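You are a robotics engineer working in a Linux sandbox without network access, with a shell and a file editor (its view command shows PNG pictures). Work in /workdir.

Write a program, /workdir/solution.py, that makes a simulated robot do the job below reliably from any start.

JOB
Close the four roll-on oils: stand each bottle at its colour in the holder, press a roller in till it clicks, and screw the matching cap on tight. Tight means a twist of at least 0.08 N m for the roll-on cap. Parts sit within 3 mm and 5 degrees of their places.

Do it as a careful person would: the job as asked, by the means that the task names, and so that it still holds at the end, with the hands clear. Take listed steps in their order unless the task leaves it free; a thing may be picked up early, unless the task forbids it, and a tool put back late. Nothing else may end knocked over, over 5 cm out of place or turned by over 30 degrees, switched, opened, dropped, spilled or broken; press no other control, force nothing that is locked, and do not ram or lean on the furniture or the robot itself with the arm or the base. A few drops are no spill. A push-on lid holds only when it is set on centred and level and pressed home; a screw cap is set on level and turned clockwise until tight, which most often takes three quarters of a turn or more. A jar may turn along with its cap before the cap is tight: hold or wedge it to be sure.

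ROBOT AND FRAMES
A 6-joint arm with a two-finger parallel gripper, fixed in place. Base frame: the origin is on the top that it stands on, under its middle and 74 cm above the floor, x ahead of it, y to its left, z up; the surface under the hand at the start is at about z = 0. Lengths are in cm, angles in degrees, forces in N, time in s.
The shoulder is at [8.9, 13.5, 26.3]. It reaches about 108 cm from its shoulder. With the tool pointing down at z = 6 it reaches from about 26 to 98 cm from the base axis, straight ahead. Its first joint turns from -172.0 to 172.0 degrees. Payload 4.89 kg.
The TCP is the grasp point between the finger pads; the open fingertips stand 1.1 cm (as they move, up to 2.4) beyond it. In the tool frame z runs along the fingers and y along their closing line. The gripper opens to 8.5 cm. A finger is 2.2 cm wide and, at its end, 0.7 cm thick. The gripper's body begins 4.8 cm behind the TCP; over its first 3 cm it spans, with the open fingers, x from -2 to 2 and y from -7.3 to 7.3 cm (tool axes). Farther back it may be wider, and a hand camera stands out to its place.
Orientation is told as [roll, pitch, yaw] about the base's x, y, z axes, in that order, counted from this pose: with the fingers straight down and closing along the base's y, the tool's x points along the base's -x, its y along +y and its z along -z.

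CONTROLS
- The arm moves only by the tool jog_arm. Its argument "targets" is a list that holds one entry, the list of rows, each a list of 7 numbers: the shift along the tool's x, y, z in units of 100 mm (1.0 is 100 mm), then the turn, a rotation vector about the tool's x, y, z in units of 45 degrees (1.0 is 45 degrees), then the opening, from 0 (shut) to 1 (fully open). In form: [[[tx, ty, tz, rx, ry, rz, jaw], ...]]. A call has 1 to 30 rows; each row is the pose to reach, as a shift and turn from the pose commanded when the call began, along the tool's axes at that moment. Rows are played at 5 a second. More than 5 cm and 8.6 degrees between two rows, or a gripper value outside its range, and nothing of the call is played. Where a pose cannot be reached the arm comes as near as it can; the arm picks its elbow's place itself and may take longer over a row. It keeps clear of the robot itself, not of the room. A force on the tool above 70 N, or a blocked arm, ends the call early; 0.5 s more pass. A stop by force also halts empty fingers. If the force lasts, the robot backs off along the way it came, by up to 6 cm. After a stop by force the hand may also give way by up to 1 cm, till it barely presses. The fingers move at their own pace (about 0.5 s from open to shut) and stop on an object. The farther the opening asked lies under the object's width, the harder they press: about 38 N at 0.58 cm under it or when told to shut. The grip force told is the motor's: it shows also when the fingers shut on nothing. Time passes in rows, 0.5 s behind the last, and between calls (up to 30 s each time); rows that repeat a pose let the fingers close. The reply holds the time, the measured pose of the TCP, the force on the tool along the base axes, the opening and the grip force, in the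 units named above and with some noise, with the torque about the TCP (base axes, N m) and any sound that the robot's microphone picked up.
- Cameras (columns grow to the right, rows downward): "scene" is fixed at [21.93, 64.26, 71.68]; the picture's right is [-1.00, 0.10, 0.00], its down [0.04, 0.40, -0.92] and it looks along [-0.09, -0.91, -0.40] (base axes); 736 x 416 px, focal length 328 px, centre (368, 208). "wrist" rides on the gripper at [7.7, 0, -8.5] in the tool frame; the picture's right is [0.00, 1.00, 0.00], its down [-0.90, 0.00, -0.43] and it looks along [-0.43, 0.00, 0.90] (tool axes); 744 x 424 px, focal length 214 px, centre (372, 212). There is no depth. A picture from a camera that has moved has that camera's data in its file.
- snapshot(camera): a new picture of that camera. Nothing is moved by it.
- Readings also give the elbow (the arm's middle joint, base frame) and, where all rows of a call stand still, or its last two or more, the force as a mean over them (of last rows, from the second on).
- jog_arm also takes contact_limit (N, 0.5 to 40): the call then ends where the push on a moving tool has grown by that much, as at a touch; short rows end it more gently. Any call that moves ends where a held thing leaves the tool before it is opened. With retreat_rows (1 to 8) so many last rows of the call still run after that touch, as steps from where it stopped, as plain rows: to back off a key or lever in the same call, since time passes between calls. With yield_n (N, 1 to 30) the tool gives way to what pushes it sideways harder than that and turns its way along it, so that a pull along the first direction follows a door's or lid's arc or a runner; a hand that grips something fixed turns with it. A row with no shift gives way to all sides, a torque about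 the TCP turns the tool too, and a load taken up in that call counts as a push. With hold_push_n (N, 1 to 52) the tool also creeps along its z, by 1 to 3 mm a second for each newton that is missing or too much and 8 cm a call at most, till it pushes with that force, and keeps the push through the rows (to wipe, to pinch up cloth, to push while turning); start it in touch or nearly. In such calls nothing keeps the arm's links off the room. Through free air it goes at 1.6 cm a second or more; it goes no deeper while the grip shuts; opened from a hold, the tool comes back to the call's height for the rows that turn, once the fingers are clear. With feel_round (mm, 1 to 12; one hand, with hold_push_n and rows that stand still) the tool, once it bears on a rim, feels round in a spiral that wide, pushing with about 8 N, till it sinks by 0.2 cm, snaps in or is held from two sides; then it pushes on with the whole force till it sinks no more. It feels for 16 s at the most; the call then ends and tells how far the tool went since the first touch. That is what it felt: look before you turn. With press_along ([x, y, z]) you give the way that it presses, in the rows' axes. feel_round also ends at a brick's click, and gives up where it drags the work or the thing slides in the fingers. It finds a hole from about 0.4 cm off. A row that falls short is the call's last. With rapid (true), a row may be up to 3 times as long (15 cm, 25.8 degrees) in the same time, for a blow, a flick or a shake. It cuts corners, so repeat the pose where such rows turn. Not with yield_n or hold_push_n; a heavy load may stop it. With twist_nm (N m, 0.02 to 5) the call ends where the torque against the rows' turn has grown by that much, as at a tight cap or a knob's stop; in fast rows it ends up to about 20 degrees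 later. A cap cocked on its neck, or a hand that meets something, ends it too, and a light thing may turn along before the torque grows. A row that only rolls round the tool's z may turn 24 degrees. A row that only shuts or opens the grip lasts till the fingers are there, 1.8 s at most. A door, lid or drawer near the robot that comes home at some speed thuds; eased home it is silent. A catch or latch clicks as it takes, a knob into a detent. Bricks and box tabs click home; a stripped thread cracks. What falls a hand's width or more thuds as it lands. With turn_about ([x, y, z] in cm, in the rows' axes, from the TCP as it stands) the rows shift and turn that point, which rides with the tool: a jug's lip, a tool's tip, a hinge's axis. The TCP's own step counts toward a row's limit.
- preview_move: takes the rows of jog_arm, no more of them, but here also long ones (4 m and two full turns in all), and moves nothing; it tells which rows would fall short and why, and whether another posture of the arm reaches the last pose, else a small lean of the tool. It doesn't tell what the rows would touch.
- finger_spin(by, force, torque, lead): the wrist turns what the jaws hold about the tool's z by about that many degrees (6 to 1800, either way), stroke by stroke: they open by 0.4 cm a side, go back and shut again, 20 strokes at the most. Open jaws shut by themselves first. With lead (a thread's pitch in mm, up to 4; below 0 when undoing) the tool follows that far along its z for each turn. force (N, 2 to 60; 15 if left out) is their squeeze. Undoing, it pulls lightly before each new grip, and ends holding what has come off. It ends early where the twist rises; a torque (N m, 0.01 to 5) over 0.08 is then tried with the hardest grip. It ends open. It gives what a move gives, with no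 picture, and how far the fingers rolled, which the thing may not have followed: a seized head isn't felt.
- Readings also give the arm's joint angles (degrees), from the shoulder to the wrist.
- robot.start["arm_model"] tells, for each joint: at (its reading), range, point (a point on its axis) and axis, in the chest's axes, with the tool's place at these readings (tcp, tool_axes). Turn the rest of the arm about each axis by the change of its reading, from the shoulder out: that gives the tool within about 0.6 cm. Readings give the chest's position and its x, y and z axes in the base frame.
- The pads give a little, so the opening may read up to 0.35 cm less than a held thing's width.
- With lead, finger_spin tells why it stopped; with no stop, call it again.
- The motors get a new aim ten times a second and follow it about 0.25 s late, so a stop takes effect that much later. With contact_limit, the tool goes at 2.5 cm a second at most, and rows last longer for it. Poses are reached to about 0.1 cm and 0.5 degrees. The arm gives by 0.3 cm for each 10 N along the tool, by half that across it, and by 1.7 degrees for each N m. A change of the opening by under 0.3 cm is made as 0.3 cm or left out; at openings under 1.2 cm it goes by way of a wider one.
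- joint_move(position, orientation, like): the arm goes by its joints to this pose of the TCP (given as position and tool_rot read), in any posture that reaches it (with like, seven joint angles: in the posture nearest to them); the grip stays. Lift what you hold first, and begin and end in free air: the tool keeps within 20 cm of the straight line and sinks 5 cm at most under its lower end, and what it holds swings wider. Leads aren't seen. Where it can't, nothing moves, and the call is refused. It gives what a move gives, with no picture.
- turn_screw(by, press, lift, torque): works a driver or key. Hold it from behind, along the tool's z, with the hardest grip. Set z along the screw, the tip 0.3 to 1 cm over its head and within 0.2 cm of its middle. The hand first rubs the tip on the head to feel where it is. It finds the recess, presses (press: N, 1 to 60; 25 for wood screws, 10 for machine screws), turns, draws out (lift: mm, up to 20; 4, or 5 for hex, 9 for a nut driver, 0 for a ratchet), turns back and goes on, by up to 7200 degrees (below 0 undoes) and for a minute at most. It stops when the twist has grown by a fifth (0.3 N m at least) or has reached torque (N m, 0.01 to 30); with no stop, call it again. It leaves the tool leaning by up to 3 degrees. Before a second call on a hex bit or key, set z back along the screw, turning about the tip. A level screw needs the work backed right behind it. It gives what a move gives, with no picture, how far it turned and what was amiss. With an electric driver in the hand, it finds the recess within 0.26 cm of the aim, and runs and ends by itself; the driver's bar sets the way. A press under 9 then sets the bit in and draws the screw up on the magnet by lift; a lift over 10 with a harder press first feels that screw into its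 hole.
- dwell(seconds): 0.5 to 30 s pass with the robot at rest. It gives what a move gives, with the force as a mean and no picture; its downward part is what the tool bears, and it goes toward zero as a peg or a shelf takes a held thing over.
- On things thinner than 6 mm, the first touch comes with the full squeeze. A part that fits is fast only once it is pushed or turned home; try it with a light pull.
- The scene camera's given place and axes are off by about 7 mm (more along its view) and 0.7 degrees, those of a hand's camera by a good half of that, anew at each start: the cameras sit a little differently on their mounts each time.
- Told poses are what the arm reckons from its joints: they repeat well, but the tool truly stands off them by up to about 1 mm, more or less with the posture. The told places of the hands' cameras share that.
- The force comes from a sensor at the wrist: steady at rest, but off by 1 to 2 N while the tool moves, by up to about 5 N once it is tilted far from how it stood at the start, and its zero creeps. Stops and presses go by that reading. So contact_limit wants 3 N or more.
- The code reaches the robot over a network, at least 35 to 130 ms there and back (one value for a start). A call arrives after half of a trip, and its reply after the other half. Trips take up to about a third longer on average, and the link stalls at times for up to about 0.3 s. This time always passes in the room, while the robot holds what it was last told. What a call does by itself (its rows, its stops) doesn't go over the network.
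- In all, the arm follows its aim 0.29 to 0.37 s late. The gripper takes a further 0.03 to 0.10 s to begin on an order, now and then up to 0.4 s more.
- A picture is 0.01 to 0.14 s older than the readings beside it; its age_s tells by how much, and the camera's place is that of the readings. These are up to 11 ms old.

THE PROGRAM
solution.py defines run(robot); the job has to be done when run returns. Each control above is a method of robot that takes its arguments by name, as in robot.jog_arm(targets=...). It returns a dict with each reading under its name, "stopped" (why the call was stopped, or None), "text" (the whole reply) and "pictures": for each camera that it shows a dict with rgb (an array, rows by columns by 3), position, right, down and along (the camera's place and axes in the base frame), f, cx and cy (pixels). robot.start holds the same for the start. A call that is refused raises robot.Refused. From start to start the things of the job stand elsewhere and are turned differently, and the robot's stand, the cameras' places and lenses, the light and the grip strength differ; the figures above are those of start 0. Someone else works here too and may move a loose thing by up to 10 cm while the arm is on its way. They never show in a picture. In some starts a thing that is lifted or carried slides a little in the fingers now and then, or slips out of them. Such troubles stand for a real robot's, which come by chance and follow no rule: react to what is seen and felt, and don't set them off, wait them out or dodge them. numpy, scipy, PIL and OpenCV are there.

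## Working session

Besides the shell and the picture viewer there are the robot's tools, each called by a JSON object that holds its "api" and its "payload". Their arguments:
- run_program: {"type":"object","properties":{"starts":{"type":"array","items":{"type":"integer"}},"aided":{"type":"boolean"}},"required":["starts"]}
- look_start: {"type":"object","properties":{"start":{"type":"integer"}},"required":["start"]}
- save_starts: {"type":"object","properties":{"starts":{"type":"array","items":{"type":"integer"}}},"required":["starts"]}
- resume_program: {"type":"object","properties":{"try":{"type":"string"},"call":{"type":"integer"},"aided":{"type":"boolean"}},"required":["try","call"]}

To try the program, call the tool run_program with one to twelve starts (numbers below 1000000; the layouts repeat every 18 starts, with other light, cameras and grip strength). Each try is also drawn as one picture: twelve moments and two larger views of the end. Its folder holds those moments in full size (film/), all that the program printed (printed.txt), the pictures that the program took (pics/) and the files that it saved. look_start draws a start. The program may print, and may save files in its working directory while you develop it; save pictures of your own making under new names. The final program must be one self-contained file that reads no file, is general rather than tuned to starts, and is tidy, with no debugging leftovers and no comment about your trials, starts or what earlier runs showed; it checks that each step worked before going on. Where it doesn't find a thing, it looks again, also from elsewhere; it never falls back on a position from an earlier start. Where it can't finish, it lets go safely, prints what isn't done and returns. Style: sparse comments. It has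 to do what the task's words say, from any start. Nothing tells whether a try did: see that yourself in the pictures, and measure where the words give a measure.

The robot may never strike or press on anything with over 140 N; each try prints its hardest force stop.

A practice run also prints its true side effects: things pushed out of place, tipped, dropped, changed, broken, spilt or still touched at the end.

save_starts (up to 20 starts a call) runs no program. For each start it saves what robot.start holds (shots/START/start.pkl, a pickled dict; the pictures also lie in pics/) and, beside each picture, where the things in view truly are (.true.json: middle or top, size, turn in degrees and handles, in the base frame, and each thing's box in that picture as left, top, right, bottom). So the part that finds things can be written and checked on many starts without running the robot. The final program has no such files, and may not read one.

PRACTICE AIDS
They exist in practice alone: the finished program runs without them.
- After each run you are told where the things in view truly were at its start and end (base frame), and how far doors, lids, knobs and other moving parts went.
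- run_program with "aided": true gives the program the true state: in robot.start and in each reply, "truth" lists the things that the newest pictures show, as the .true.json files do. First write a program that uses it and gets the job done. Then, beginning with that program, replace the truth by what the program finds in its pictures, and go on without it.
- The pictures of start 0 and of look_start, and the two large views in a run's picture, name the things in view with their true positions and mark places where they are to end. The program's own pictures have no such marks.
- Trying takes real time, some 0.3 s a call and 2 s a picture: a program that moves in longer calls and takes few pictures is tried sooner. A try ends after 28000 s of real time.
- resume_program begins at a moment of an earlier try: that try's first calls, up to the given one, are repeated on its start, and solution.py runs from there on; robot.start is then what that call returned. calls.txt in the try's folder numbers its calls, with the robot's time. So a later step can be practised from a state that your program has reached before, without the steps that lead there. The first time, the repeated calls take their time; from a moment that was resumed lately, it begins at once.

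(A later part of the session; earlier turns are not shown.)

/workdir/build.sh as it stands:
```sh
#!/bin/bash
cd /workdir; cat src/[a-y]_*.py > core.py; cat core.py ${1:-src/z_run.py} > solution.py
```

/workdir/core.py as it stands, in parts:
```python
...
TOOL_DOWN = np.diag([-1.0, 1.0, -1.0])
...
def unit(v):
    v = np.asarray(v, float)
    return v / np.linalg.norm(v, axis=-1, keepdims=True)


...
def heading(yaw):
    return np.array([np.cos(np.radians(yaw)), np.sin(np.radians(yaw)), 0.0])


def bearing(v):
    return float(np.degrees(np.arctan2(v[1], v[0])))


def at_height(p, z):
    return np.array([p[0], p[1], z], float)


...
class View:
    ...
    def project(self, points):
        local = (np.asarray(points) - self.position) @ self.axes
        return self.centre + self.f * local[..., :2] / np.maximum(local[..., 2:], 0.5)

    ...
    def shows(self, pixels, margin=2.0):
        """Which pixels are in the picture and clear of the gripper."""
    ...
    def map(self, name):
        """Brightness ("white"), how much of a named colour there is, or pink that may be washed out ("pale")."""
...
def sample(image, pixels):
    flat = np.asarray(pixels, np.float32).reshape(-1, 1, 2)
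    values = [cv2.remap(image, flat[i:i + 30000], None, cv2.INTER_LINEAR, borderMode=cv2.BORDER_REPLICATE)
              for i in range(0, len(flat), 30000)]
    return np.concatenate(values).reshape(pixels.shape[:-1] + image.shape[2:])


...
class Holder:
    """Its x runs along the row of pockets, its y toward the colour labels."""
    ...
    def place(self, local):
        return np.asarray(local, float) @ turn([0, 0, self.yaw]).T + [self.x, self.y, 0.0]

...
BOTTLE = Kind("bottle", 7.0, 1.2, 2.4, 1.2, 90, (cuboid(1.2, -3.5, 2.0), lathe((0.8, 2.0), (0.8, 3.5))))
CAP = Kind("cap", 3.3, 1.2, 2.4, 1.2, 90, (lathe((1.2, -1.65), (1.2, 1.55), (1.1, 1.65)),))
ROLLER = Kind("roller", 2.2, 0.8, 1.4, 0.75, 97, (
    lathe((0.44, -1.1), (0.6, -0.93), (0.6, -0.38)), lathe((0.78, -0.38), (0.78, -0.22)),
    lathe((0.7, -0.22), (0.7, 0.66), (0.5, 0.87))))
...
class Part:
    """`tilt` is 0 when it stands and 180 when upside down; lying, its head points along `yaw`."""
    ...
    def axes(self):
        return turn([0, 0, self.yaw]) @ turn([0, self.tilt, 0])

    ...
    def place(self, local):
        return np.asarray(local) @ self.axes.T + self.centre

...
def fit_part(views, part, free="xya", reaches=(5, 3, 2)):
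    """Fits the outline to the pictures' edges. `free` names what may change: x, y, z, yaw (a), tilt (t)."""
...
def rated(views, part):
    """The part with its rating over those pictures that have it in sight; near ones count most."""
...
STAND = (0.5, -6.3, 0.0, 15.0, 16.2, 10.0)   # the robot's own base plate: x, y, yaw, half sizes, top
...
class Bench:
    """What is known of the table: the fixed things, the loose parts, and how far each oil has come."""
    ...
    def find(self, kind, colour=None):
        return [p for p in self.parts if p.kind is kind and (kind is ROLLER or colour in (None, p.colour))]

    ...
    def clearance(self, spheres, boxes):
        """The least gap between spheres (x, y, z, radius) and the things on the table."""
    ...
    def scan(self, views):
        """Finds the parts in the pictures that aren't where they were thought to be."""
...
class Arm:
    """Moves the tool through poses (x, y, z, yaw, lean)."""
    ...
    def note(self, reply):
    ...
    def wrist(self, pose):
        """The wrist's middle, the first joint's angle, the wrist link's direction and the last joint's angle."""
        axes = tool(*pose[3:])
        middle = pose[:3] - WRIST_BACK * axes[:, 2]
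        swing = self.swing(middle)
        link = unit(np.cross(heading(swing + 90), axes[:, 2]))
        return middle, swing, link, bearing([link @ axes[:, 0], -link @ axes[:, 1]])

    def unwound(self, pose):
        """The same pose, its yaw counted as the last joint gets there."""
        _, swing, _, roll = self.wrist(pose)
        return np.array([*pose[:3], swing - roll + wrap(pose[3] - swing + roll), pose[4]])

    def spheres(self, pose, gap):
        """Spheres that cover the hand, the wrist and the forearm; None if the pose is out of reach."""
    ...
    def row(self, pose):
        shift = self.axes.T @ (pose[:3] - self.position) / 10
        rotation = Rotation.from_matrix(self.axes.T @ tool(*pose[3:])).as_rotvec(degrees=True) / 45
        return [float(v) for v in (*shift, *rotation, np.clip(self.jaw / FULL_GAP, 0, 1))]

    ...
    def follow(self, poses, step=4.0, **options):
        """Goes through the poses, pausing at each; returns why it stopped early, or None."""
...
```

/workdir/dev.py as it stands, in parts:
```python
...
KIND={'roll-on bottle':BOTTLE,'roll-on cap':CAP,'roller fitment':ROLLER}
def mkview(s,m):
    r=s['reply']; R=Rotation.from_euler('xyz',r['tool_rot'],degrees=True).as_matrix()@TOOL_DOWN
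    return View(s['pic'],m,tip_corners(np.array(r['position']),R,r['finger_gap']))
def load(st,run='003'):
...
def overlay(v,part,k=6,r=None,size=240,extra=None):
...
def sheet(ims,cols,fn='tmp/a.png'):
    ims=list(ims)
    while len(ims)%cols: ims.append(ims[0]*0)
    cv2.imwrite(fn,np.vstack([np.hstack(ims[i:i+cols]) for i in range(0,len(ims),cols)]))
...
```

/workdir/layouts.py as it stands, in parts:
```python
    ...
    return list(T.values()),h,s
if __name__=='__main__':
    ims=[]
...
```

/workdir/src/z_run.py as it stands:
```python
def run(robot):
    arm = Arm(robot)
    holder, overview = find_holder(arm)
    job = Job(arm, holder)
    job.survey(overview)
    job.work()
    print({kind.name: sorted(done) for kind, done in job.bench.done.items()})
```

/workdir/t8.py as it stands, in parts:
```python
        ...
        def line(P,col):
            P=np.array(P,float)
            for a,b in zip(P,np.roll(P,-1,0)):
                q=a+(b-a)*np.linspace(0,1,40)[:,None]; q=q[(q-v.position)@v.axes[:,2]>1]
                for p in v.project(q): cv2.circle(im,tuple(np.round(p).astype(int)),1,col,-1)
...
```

```bash
cd /workdir && cat >> dev.py <<'E'
import glob
from PIL import Image
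def loadrun(d):
    D=pickle.load(open(f'runs/{d}/shots.pkl','rb')); F=sorted(glob.glob(f'runs/{d}/pics/*_wrist.png'),key=lambda f:int(os.path.basename(f).split('_')[0]))
    F=F[len(F)-len(D['shots']):]
    for s,f in zip(D['shots'],F): s['file']=f
    return (Holder(*D['holder']) if D['holder'] else None),{s['call']:s for s in D['shots']}
def V(s):
    if 'view' not in s:
        s['pic']['rgb']=np.array(Image.open(s['file']))[:,:,:3]; s['view']=mkview(s,s['mount'])
    return s['view']
def crop(s,box=(272,130,472,330),size=300,text=None):
    V(s); im=cv2.resize(s['pic']['rgb'][box[1]:box[3],box[0]:box[2],::-1],(size,size*(box[3]-box[1])//(box[2]-box[0])),interpolation=cv2.INTER_CUBIC).copy()
    cv2.putText(im,text or '%d %s'%(s['call'],s['tag'][-22:]),(3,14),0,.45,(255,255,0),1); return im
E
python3 - <<'E'
from dev import *
h,S=loadrun('006_start0'); ims=[crop(s) for c,s in S.items() if c>262]
h,S=loadrun('006_start1'); ims+=[crop(s) for c,s in S.items() if 'sits' in s['tag']]
sheet(ims,6)
E
```

```text
(no output)
```

View /workdir/tmp/a.png

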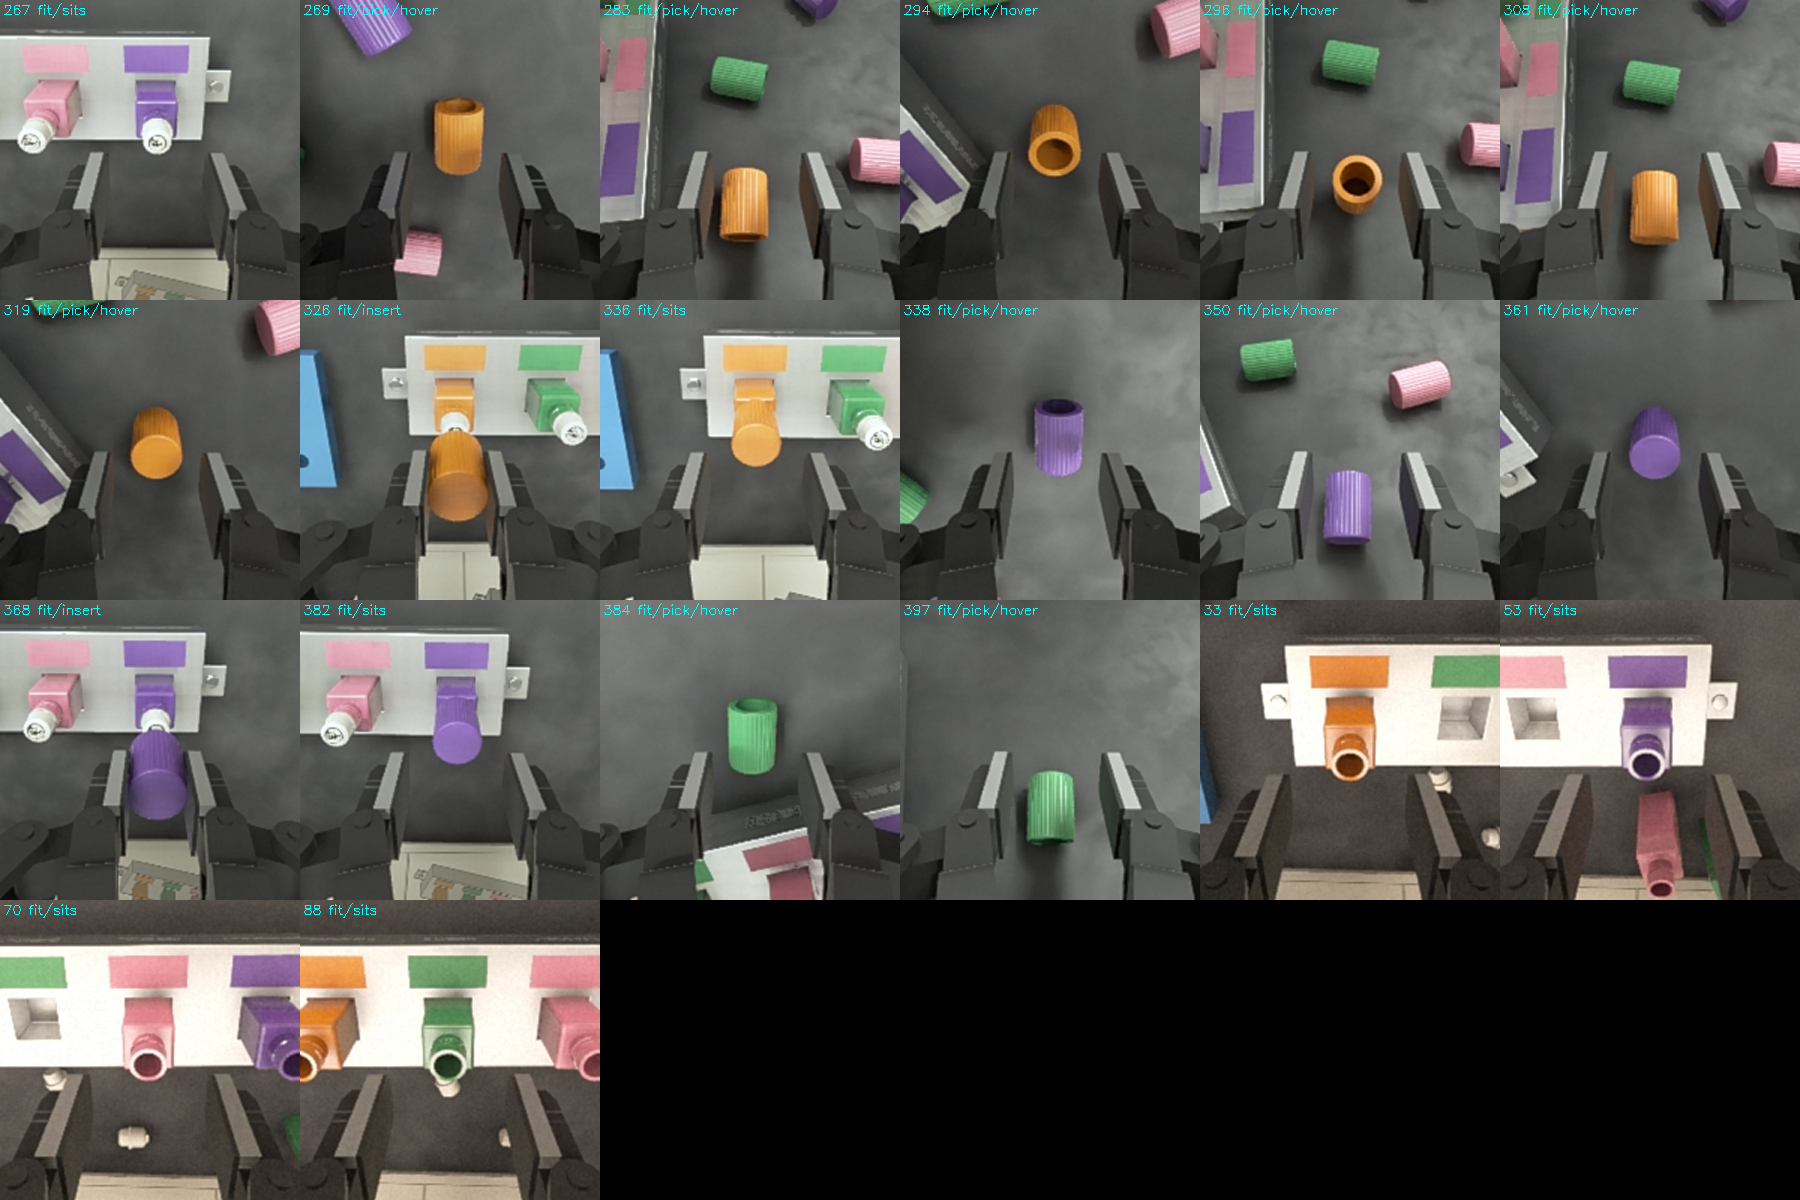

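```bash
cd /workdir && cat > src/z_x.py <<'E'
import pickle
def run(robot):
    arm = Arm(robot); rng = np.random.default_rng(0); out = []
    while len(out) < 900:
        r = rng.uniform(18, 62); b = rng.uniform(-105, 20) if rng.random() < .5 else rng.uniform(-105, -55)
        p = at_height(arm.shoulder + r * heading(b), rng.choice([2.6, 2.6, 6, 10, 16, 24, 32]))
        lean = rng.choice([0, 0, 0, 15, -15, 30, -30, -38, 58]); yaw = arm.swing(p) + (rng.uniform(-160, 160) if abs(lean) < 35 else rng.uniform(-50, 50))
        pose = arm.unwound(np.array([*p, yaw, lean]))
        middle, swing, link, roll = arm.wrist(pose)
        end = middle + 10 * link - 12.7 * heading(swing + 90); o = (end - arm.shoulder) @ heading(swing)
        if o < 5 or (o > 36 and b > -70) or abs(roll) > 168: continue
        start = arm.pose(); mid = pose.copy(); mid[:3] = at_height(arm.shoulder + 55 * heading(b), 25); mid[4] = 0
        rows = [arm.row(q) for q in list(np.linspace(start, mid, 5)[1:]) + list(np.linspace(mid, pose, 3)[1:])]
        try: t = robot.preview_move(targets=[rows])['text']
        except robot.Refused as e: t = 'REFUSED ' + str(e)
        out.append((pose, t))
        if len(out) < 4: print(t)
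    pickle.dump(out, open('prev.pkl', 'wb'))
E
./build.sh src/z_x.py
```

```text
(no output)
```

{"api": "run_program", "payload": {"starts": [0], "aided": true}}

```text
start 0: the program ran to its end; ended at 47 s after 900 calls; force stops 0; side effects: none; picture: runs/008_start0/film.png
truly, at the start (base frame, cm): roll-on bottle middle [73.0, -23.1, 3.5], turned 2.0 degrees; roll-on bottle middle [54.5, -30.7, 3.5], turned -56.0 degrees; roll-on bottle middle [55.4, -15.6, 3.5], turned -126.0 degrees; roll-on bottle middle [65.9, -22.0, 3.5], turned -7.0 degrees; roller fitment middle [32.0, -17.0, 0.7], turned -9.0 degrees; roll-on cap middle [40.7, -8.4, 1.2], turned -151.0 degrees; roller fitment middle [40.9, -3.0, 0.7], turned 172.0 degrees; roll-on cap middle [55.0, -7.1, 1.2], turned 79.0 degrees; roller fitment middle [34.6, -4.3, 0.7], turned 115.0 degrees; roll-on cap middle [48.5, -14.8, 1.2], turned 72.0 degrees; roller fitment middle [37.7, -34.8, 0.8], turned -119.0 degrees; roll-on cap middle [46.9, -4.4, 1.2], turned -180.0 degrees
truly, at the end (base frame, cm): roll-on bottle middle [73.0, -23.1, 3.5], turned 2.0 degrees; roll-on bottle middle [54.5, -30.7, 3.5], turned -56.0 degrees; roll-on bottle middle [55.4, -15.6, 3.5], turned -126.0 degrees; roll-on bottle middle [65.9, -22.0, 3.5], turned -7.0 degrees; roller fitment middle [32.0, -17.0, 0.7], turned -9.0 degrees; roll-on cap middle [40.7, -8.4, 1.2], turned -151.0 degrees; roller fitment middle [40.9, -3.0, 0.7], turned 172.0 degrees; roll-on cap middle [55.0, -7.1, 1.2], turned 79.0 degrees; roller fitment middle [34.6, -4.3, 0.7], turned 115.0 degrees; roll-on cap middle [48.5, -14.8, 1.2], turned 72.0 degrees; roller fitment middle [37.7, -34.8, 0.8], turned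 -119.0 degrees; roll-on cap middle [46.9, -4.4, 1.2], turned -180.0 degrees
would fall short: row 5, 6 (row 5: the arm would meet the robot's body; short by 7.5 cm and 0.0 degrees; no clear posture reaches the last pose from here; it does with the tool turned by [4.0, 14.0, 0.0] degrees about the base axes)
would fall short: row 6 (row 6: the arm would meet the robot's body; short by 3.5 cm and 0.0 degrees; no clear posture reaches the last pose from here; it does with the tool turned by [30.0, 0.0, 0.0] degrees about the base axes)
every row is in reach
```

```bash
cd /workdir && cat > t13.py <<'E'
from dev import *
import re
class R: pass
r=R(); r.start=pickle.load(open('shots/0/start.pkl','rb')); arm=Arm(r)
out=pickle.load(open('runs/008_start0/prev.pkl','rb'))
from collections import Counter
print(Counter(re.sub(r'[-\d.]+','',t)[:90] for p,t in out).most_common(8))
rows=[]
for pose,t in out:
    m=re.match(r'would fall short: row ([\d, ]+)',t); bad=bool(m) and '6' in m.group(1); early=bool(m) and int(m.group(1)[0])<5
    middle, swing, link, roll = arm.wrist(pose)
    end = middle + 10 * link - 12.7 * heading(swing + 90); o = (end - arm.shoulder) @ heading(swing); up=end[2]-26.3
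    rows.append((bad,early,o,up,swing,*end,*pose))
A=np.array(rows,float); np.save('tmp/prev.npy',A)
im=np.full((700,1400,3),30,np.uint8)
for a in A:
    c=(0,0,255) if a[0] else (0,255,0)
    if a[4]>-88: cv2.circle(im,(int(a[2]*14),int(420-a[3]*12)),3 if a[4]>-55 else 5,c,-1 if a[4]>-55 else 1)
    if np.hypot(a[2],a[3])>20: cv2.circle(im,(int(1000+a[5]*10),int(80-a[6]*10)),3,c,-1)
for k in range(0,50,10): cv2.line(im,(k*14,0),(k*14,700),(80,80,80)); cv2.putText(im,str(k),(k*14,20),0,.5,(255,255,255))
for k in range(-20,40,10): cv2.line(im,(0,420-k*12),(600,420-k*12),(80,80,80)); cv2.putText(im,str(k),(600,420-k*12),0,.5,(255,255,255))
for k in range(-30,40,10): cv2.line(im,(1000+k*10,0),(1000+k*10,700),(80,80,80)); cv2.putText(im,str(k),(1000+k*10,20),0,.5,(255,255,255))
for k in range(-60,10,10): cv2.line(im,(700,80-k*10),(1400,80-k*10),(80,80,80)); cv2.putText(im,str(k),(700,80-k*10),0,.5,(255,255,255))
cv2.imwrite('tmp/a.png',im); print(A[:,0].mean(),A[:,1].mean())
E
python3 t13.py
```

```text
[('every row is in reach', 495), ("would fall short: row  (row : the arm would meet the robot's body; short by  cm and  degre", 138), ('would fall short: row , ,  (row : joint  at its end ( is at the shoulder); short by  cm an', 95), ("would fall short: row ,  (row : the arm would meet the robot's body; short by  cm and  deg", 71), ('would fall short: row , , ,  (row : joint  at its end ( is at the shoulder); short by  cm ', 39), ("would fall short: row , , ,  (row : the arm would meet the robot's body; short by  cm and ", 31), ("would fall short: row , ,  (row : the arm would meet the robot's body; short by  cm and  d", 31)]
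0.4488888888888889 0.21888888888888888
```

View /workdir/tmp/a.png

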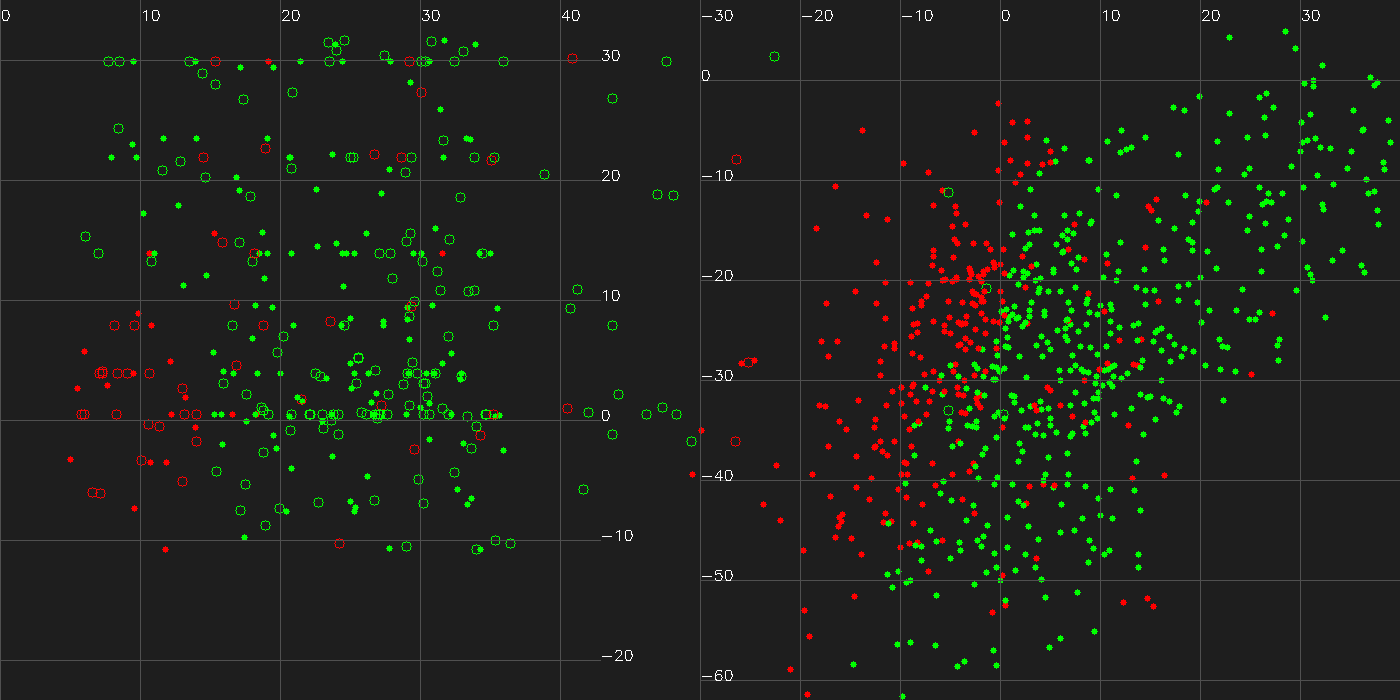

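```bash
cd /workdir && cat > t14.py <<'E'
from dev import *
import re,core
class R: pass
r=R(); r.start=pickle.load(open('shots/0/start.pkl','rb')); arm=Arm(r)
out=pickle.load(open('runs/008_start0/prev.pkl','rb'))
b=Bench(None); rows=[]
for pose,t in out:
    m=re.match(r'would fall short: row ([\d, ]+)',t); bad=bool(m) and '6' in m.group(1)
    if 'joint' in t[:60] or (m and int(m.group(1)[0])<5): continue
    middle, swing, link, roll = arm.wrist(pose)
    end = middle + 10 * link - 12.7 * heading(swing + 90); o = (end - arm.shoulder) @ heading(swing); up=end[2]-26.3
    S=arm.spheres(pose,8.5)
    if S is None: continue
    L=S[-11:]; fore=np.concatenate([np.linspace(L[4,:3],L[-1,:3],30),L[:5,:3]])
    rows.append(dict(bad=bad,span=np.hypot(o,up),out=o,swing=swing,fore=fore,stand=b.clearance(S,np.array([STAND])),pose=pose,t=t,S=S))
print(len(rows),sum(r['bad'] for r in rows))
Q=[r for r in rows if r['span']>17 and r['stand']>1]
best=[]
for x in np.arange(-16,-3,.5):
  for y in np.arange(-26,-10,.5):
    d=np.array([np.hypot(r['fore'][:,0]-x,r['fore'][:,1]-y).min() for r in Q]); B=np.array([r['bad'] for r in Q])
    for th in np.arange(6,14,.5): best.append((((d<th)!=B).sum(),x,y,th))
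best.sort(); print(best[:8]); _,x,y,th=best[0]
for r in rows:
    d=np.hypot(r['fore'][:,0]-x,r['fore'][:,1]-y).min(); pred=d<th or r['span']<15 or r['stand']<0
    if pred!=r['bad']: print(r['bad'],'mast %.1f span %.1f out %.1f stand %.1f swing %.0f'%(d,r['span'],r['out'],r['stand'],r['swing']),r['pose'].round(0),r['t'][60:100] if r['bad'] else '')
E
python3 t14.py
```

```text
637 152
[(np.int64(25), np.float64(-12.5), np.float64(-13.5), np.float64(13.5)), (np.int64(25), np.float64(-12.0), np.float64(-14.0), np.float64(13.0)), (np.int64(25), np.float64(-12.0), np.float64(-13.0), np.float64(13.0)), (np.int64(26), np.float64(-12.5), np.float64(-13.0), np.float64(13.5)), (np.int64(26), np.float64(-12.0), np.float64(-13.5), np.float64(13.0)), (np.int64(26), np.float64(-12.0), np.float64(-12.5), np.float64(13.5)), (np.int64(26), np.float64(-11.5), np.float64(-14.0), np.float64(12.5)), (np.int64(26), np.float64(-10.5), np.float64(-14.0), np.float64(11.5))]
True mast 14.1 span 25.7 out 25.1 stand 14.9 swing -107 [  8. -48.  16. -96. -30.] 's body; short by 0.5 cm and 1.0 degrees
True mast 14.9 span 46.7 out 46.7 stand 22.1 swing -109 [  0. -58.   3.   9.   0.] bot's body; short by 5.7 cm and 0.0 degr
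True mast 14.6 span 31.4 out 9.4 stand 20.9 swing -126 [  6. -24.  32.  -9.   0.] bot's body; short by 3.9 cm and 0.0 degr
False mast 12.9 span 16.5 out 14.2 stand 8.7 swing -116 [ 15. -37.  16. -51. -30.] 
False mast 13.4 span 40.6 out 35.9 stand 27.2 swing -109 [  -1.  -51.   24. -147.  -15.] 
True mast 18.7 span 40.7 out 40.2 stand 13.7 swing -104 [  -3.  -61.    6. -136.  -38.] bot's body; short by 2.7 cm and 5.0 degr
True mast 16.7 span 20.0 out 17.0 stand 0.3 swing -100 [ 18. -42.   3. -77. -38.] 's body; short by 1.1 cm and 2.0 degrees
True mast 17.6 span 61.0 out 61.0 stand 21.3 swing -115 [  -2.  -47.    3. -113.   58.] bot's body; short by 10.6 cm and 30.0 de
False mast 11.9 span 40.0 out 37.1 stand 19.3 swing -113 [  5. -46.  16.  22. -15.] 
True mast 29.7 span 26.4 out 24.3 stand 0.5 swing -68 [ 42. -34.   3. -39. -38.] 's body; short by 0.7 cm and 1.0 degrees
True mast 15.1 span 65.7 out 64.8 stand 27.6 swing -115 [   1.  -53.   16. -130.   58.] bot's body; short by 3.3 cm and 25.0 deg
True mast 21.2 span 71.1 out 70.9 stand 31.3 swing -110 [  -2.  -56.   10. -104.   58.] bot's body; short by 6.8 cm and 29.0 deg
True mast 15.2 span 36.8 out 36.0 stand 8.4 swing -113 [  -4.  -57.    3. -116.  -30.] bot's body; short by 7.4 cm and 11.0 deg
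False mast 12.6 span 36.4 out 33.6 stand 18.0 swing -112 [   9.  -45.   16. -180.   15.] 
False mast 11.8 span 43.4 out 37.5 stand 25.9 swing -114 [  -1.  -49.   24. -132.    0.] 
True mast 18.1 span 66.6 out 66.4 stand 26.8 swing -113 [  -1.  -52.   10. -114.   58.] bot's body; short by 6.5 cm and 29.0 deg
False mast 12.0 span 32.8 out 31.9 stand 15.2 swing -113 [  2. -44.  10.  32.   0.] 
False mast 12.4 span 31.8 out 30.6 stand 12.3 swing -112 [  9. -42.  10.   9. -15.] 
True mast 27.9 span 16.0 out 11.8 stand 0.0 swing -45 [ 39. -16.   3. -51. -38.] 's body; short by 3.2 cm and 4.0 degrees
False mast 15.7 span 16.4 out 14.4 stand -0.4 swing -104 [ 13. -27.  10. -30.   0.] 
True mast 19.6 span 20.0 out 16.9 stand 0.1 swing -90 [  16.  -39.    3. -104.  -38.] 's body; short by 1.1 cm and 2.0 degrees
True mast 13.6 span 44.7 out 44.6 stand 22.9 swing -109 [  1. -56.   6.  48.   0.] bot's body; short by 1.6 cm and 0.0 degr
True mast 17.9 span 16.6 out 9.8 stand 12.6 swing -100 [   2.  -26.   24. -163.  -38.] bot's body; short by 5.7 cm and 10.0 deg
True mast 14.1 span 15.1 out 10.6 stand 14.0 swing -122 [   3.  -37.   24. -107.  -38.] bot's body; short by 2.7 cm and 6.0 degr
False mast 18.1 span 14.8 out 12.5 stand -0.7 swing -95 [ 17. -24.  10. -99.   0.] 
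False mast 13.3 span 37.5 out 36.6 stand 18.8 swing -109 [  4. -48.  10.  -1.   0.] 
True mast 15.5 span 48.8 out 48.8 stand 23.7 swing -109 [ -0. -60.   3. -83.   0.] bot's body; short by 6.4 cm and 0.0 degr
True mast 14.4 span 16.5 out 16.5 stand 4.6 swing -106 [   2.  -36.   10. -142.  -30.] 's body; short by 11.5 cm and 17.0 degre
False mast 16.2 span 22.5 out 22.5 stand -0.5 swing -99 [  4. -28.   3. -32.  30.] 
False mast 11.5 span 38.5 out 33.6 stand 30.5 swing -115 [ -2. -58.  32. -99. -38.] 
True mast 14.0 span 20.5 out 20.2 stand 3.2 swing -108 [  10.  -33.    6. -110.    0.] 's body; short by 3.6 cm and 0.0 degrees
True mast 15.0 span 18.7 out 12.4 stand 4.7 swing -110 [  6. -22.  16. -41.  15.] 's body; short by 15.0 cm and 7.0 degree
False mast 12.3 span 45.8 out 40.2 stand 27.8 swing -112 [ -1. -52.  24. -36.   0.] 
False mast 13.0 span 43.2 out 43.2 stand 19.2 swing -112 [  10.  -50.    3. -161.   30.] 
True mast 14.4 span 31.9 out 11.1 stand 20.9 swing -117 [  8. -25.  32. -88.   0.] 's body; short by 6.6 cm and 0.0 degrees
True mast 14.0 span 32.6 out 26.4 stand 27.4 swing -108 [ 11. -52.  32. -80. -38.] 's body; short by 0.9 cm and 4.0 degrees
False mast 17.5 span 18.1 out 15.8 stand -0.2 swing -97 [ 13. -22.  10. -53.  15.] 
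```

```bash
cd /workdir && cat > src/z_x.py <<'E'
def run(robot):
    st = pickle_start(robot); arm = Arm(robot)
    def say(t): print(t, arm.pose().round(2), [l for l in arm.reply['text'].split('\n') if 'reach' in l], [k for k in arm.reply if k not in st])
    say('start')
    g = arm.pose(arm.position + [8, -2, 3]); arm.follow([g]); say('away'); print(g.round(2))
    arm.follow([g]); say('again')
    g = arm.pose(arm.position + [-12, 2, -3]); arm.follow([g]); say('into'); print(g.round(2))
    arm.note(robot.joint_move(position=arm.reply['position'], orientation=arm.reply['tool_rot'], like=arm.reply['joint angles'])); say('sync')
    g = arm.pose(arm.position + [8, -2, 3]); arm.follow([g]); say('away'); print(g.round(2))
def pickle_start(robot):
    robot.start['arm_model'] = robot.start.get('arm_model') or {'point': [[6.0, 0.0, 0.0]], 'axis': [[0.0, 0.0, 1.0], [0.2081, 0.9781, 0.0]], 'tcp': [52.31, 3.85, 7.52]}
    return ['stopped','text','time_s','position','tool_rot','ft_force','wrist_torque','finger_gap','finger_force','joint angles','elbow','chest position','chest axes','pictures']
E
./build.sh src/z_x.py
```

```text
(no output)
```

{"api": "resume_program", "payload": {"try": "006_start1", "call": 115}}

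```text
start 1: the program crashed; ended at 197 s after 4 calls; force stops 0; side effects: none; picture: runs/009_start1/film.png
truly, at the start (base frame, cm): roll-on bottle middle [58.8, -20.0, 3.5], turned -101.0 degrees; roll-on bottle middle [50.0, -37.4, 3.5], turned -169.0 degrees; roll-on bottle middle [54.5, -39.3, 3.5], turned 20.0 degrees; roll-on bottle middle [72.2, -31.4, 3.5], turned -121.0 degrees; roller fitment middle [36.8, -34.8, 0.7], turned -139.0 degrees; roll-on cap middle [43.4, -19.6, 1.2], turned 156.0 degrees; roller fitment middle [27.5, -22.1, 0.7], turned -86.0 degrees; roll-on cap middle [56.4, -14.6, 1.2], turned -12.0 degrees; roller fitment middle [21.7, -22.8, 0.7], turned -80.0 degrees; roll-on cap middle [31.1, -14.1, 1.2], turned 2.0 degrees; roller fitment middle [41.9, -39.8, 0.7], turned -73.0 degrees; roll-on cap middle [44.4, -11.7, 1.2], turned 21.0 degrees; roll-on leaflet middle [41.3, -54.0, 13.3], turned 178.0 degrees
truly, at the end (base frame, cm): roll-on bottle middle [49.3, -29.0, 4.1], turned 180.0 degrees; roll-on bottle middle [43.1, -29.0, 4.1], turned 90.0 degrees; roll-on bottle middle [36.9, -29.0, 4.1], turned 0.0 degrees; roll-on bottle middle [30.7, -29.0, 4.1], turned -179.0 degrees; roller fitment middle [36.8, -34.8, 0.7], turned -139.0 degrees; roll-on cap middle [43.4, -19.6, 1.2], turned 156.0 degrees; roller fitment middle [27.5, -22.1, 0.7], turned -86.0 degrees; roll-on cap middle [56.4, -14.6, 1.2], turned -12.0 degrees; roller fitment middle [21.7, -22.8, 0.7], turned -80.0 degrees; roll-on cap middle [31.1, -14.1, 1.2], turned 2.0 degrees; roller fitment middle [41.9, -39.8, 0.7], turned -73.0 degrees; roll-on cap middle [44.4, -11.7, 1.2], turned 21.0 degrees; roller block middle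 [15.5, -32.0, 0.9], turned 180.0 degrees; roll-on leaflet middle [41.3, -54.0, 13.3], turned 178.0 degrees
start [ 9.030e+00 -3.784e+01  1.601e+01 -1.507e+02 -1.000e-01] ["out of reach, approached as far as the arm can: row 20 (row 20: the arm would meet the robot's body; short by 2.5 cm and 6.0 degrees)"] ['out of reach, approached as far as the arm can', "joints allow a turn about the tool's z of", 'arm_model']
away [  17.07  -39.8    19.05 -150.6    -0.2 ] [] ["joints allow a turn about the tool's z of"]
[ 1.703e+01 -3.984e+01  1.901e+01 -1.507e+02 -1.000e-01]
again [ 1.705e+01 -3.979e+01  1.904e+01 -1.506e+02 -1.000e-01] [] ["joints allow a turn about the tool's z of"]
into [   8.74  -38.42   16.96 -150.6     0.2 ] ["out of reach, approached as far as the arm can: row 3 (row 3: the arm would meet the robot's body; short by 0.8 cm and 0.0 degrees)"] ['out of reach, approached as far as the arm can', "joints allow a turn about the tool's z of"]
[ 5.050e+00 -3.779e+01  1.604e+01 -1.506e+02 -1.000e-01]
Traceback (most recent call last):
  File "solution.py", line 1377, in run
    arm.note(robot.joint_move(position=arm.reply['position'], orientation=arm.reply['tool_rot'], like=arm.reply['joint angles'])); say('sync')
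             ~~~~~~~~~~~~~~~~^^^^^^^^^^^^^^^^^^^^^^^^^^^^^^^^^^^^^^^^^^^^^^^^^^^^^^^^^^^^^^^^^^^^^^^^^^^^^^^^^^^^^^^^^^^^^^^^^^^
Refused: it found no way there; nothing moved
```

```bash
cd /workdir && cat > t15.py <<'E'
from dev import *
def faces(v,q):
    for end in(-1,1):
        face = np.array([0, 0, end * CAP.length / 2]); sight = v.position - q.place(face); facing = end * unit(sight) @ q.axes[:, 2]; size = facing * v.f / np.linalg.norm(sight)
        if size<2.5: continue
        g=np.linspace(-1.5,1.5,120); X,Y=np.meshgrid(g,g); P=q.place(np.stack([Y,X,0*X],-1)+face); px=v.project(P)
        if not v.shows(px[20:100,20:100]).all(): continue
        angles = np.linspace(0, 2 * np.pi, 24, endpoint=False); ring = np.column_stack([np.cos(angles), np.sin(angles), 0 * angles])
        L=v.map('white'); rim,hole=(sample(L,v.project(q.place(ring*r+face))) for r in(1.02,0.62))
        c=np.log(rim/hole); inner=np.concatenate([sample(L,v.project(q.place(ring*r+face))) for r in(0.25,0.5,0.7)])
        im=np.clip(sample(v.rgb,px),0,255).astype(np.uint8)[:,:,::-1].copy()
        cv2.putText(im,'s%.1f c%.2f'%(size,np.percentile(c,70)),(2,12),0,.42,(255,255,0)); cv2.putText(im,'d%.2f u%.2f'%(np.percentile(inner,15)/np.median(rim),np.log(np.percentile(inner,90)/np.percentile(inner,10))),(2,115),0,.42,(255,255,0))
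        yield im
if __name__=='__main__':
    import sys; ims=[]
    for d in sys.argv[1:]:
        h,S=loadrun(d)
        for c,s in S.items():
            if 'hover' in s['tag']:
                v=V(s); b=Bench(h); b.scan([v])
                for p in b.find(CAP):
                    if p.lying: ims+=faces(v,p)
    sheet(ims,14); print(len(ims))
E
./build.sh; python3 t15.py 006_start0 006_start1
```

```text
21
```

View /workdir/tmp/a.png

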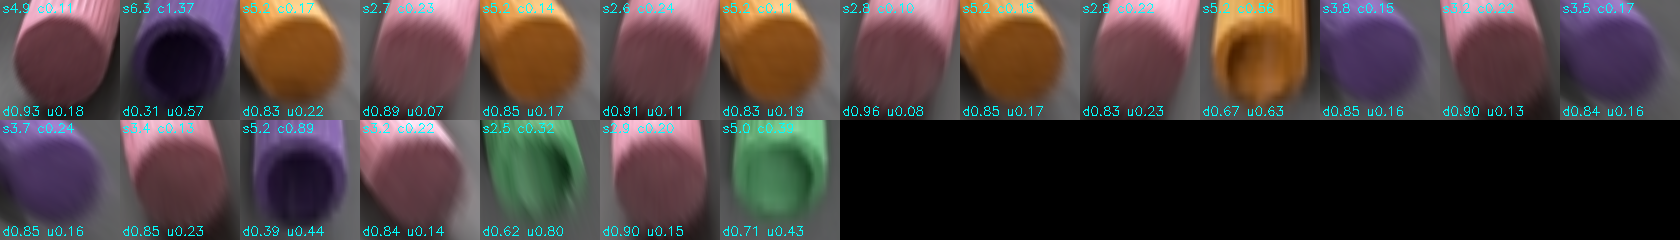

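```bash
cd /workdir && cat > t16.py <<'E'
from dev import *
import sys
K={k.name:k for k in (BOTTLE,CAP,ROLLER)}
def held(s):
    n,c,ce,yaw,tilt=s['load']; r=s['reply']; R=Rotation.from_euler('xyz',r['tool_rot'],degrees=True).as_matrix()@TOOL_DOWN
    Y=bearing(R[:,1])-90
    return Part(K[n],c,np.array(r['position'])+R@ce,Y+yaw,tilt),R
if __name__=='__main__':
  ims=[]
  for d in sys.argv[1:]:
    h,S=loadrun(d)
    for c,s in S.items():
        if 'insert' in s['tag'] and s['load']:
            v=V(s); p,R=held(s); o=[]
            for free in('xy','xyz','xyzt'):
                q=rated([v],fit_part([v],p,free)); o.append('%s r%.2f t%.1f'%((q.centre-p.centre)@R,q.rating,q.tilt))
                if free=='xy': ims.append(overlay(v,q,size=200,extra=str(c)))
            T=[t for t in s['truth'] or [] if KIND.get(t['name']) is p.kind]
            t=min(T,key=lambda t:np.linalg.norm(t['centre']-p.centre)) if T else None
            print(d,c,p,*o,'| true',t and ((t['centre']-p.centre)@R,t['tilt']))
  sheet(ims,7)
E
python3 t16.py 006_start0 006_start1
```

```text
006_start0 24 green bottle [-0.05 -0.07  0.  ] r0.00 t-0.0 [-0.15 -0.06  0.13] r0.00 t-0.0 [-0.51 -0.05  0.63] r0.00 t2.7 | true (array([ 0.12, -0.04,  0.03]), 0)
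006_start0 45 pink bottle [-0.05 -0.08  0.  ] r0.00 t0.0 [-0.09 -0.08  0.06] r0.00 t0.0 [-0.33 -0.07  0.38] r0.00 t1.8 | true (array([0.04, 0.  , 0.04]), 0)
006_start0 60 orange bottle [-0.19 -0.04  0.  ] r0.00 t0.2 [-0.25 -0.03  0.08] r0.00 t0.2 [-0.63 -0.02  0.59] r0.00 t3.0 | true (array([-0.06, -0.02, -0.05]), 0)
006_start0 81 purple bottle [-0.22 -0.06  0.  ] r0.00 t0.1 [-0.32 -0.05  0.13] r0.00 t0.1 [-0.69 -0.05  0.63] r0.00 t2.9 | true (array([-0.03,  0.03, -0.04]), 0)
006_start0 128 roller [0. 0. 0.] r0.00 t-0.3 [0. 0. 0.] r0.00 t-0.3 [0. 0. 0.] r0.00 t-0.3 | true (array([ 0.01,  0.02, -0.01]), 2)
006_start0 171 roller [0. 0. 0.] r0.00 t-0.1 [0. 0. 0.] r0.00 t-0.1 [0. 0. 0.] r0.00 t-0.1 | true (array([ 0.05, -0.05, -0.02]), 1)
006_start0 215 roller [0. 0. 0.] r0.00 t0.1 [0. 0. 0.] r0.00 t0.1 [0. 0. 0.] r0.00 t0.1 | true (array([ 0.01,  0.01, -0.04]), 1)
006_start0 259 roller [0. 0. 0.] r0.00 t0.1 [0. 0. 0.] r0.00 t0.1 [0. 0. 0.] r0.00 t0.1 | true (array([ 0.08,  0.04, -0.02]), 0)
006_start0 326 orange cap [-0.12 -0.05 -0.  ] r0.00 t-0.3 [-0.1  -0.05 -0.03] r0.00 t-0.3 [ 0.02 -0.06 -0.19] r0.00 t-2.6 | true (array([ 0.01,  0.02, -0.05]), 0)
006_start0 368 purple cap [-0.12 -0.01  0.  ] r0.00 t-0.1 [-0.15 -0.01  0.04] r0.00 t-0.1 [-0.08 -0.01 -0.05] r0.00 t-1.5 | true (array([ 0.08, -0.02, -0.06]), 0)
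006_start1 24 orange bottle [ 0.11  0.06 -0.  ] r0.00 t-0.0 [-0.35  0.06  0.82] r0.00 t-0.0 [-0.36  0.06  0.81] r0.00 t0.3 | true (array([-0.01, -0.03, -0.04]), 0)
006_start1 42 purple bottle [0.1 0.  0. ] r0.00 t-0.2 [0.03 0.   0.07] r0.00 t-0.2 [-0.24 -0.    0.37] r0.00 t2.4 | true (array([ 0.03, -0.03,  0.04]), 0)
006_start1 64 pink bottle [ 0.12  0.02 -0.  ] r0.00 t-0.1 [0.02 0.01 0.17] r0.00 t-0.1 [-0.35  0.01  0.5 ] r0.00 t3.8 | true (array([0.04, 0.01, 0.03]), 0)
006_start1 79 green bottle [-0.05  0.02  0.  ] r0.00 t0.2 [-0.14  0.02  0.11] r0.00 t0.2 [-0.58  0.02  0.57] r0.00 t4.4 | true (array([-0.11, -0.01, -0.05]), 0)
```

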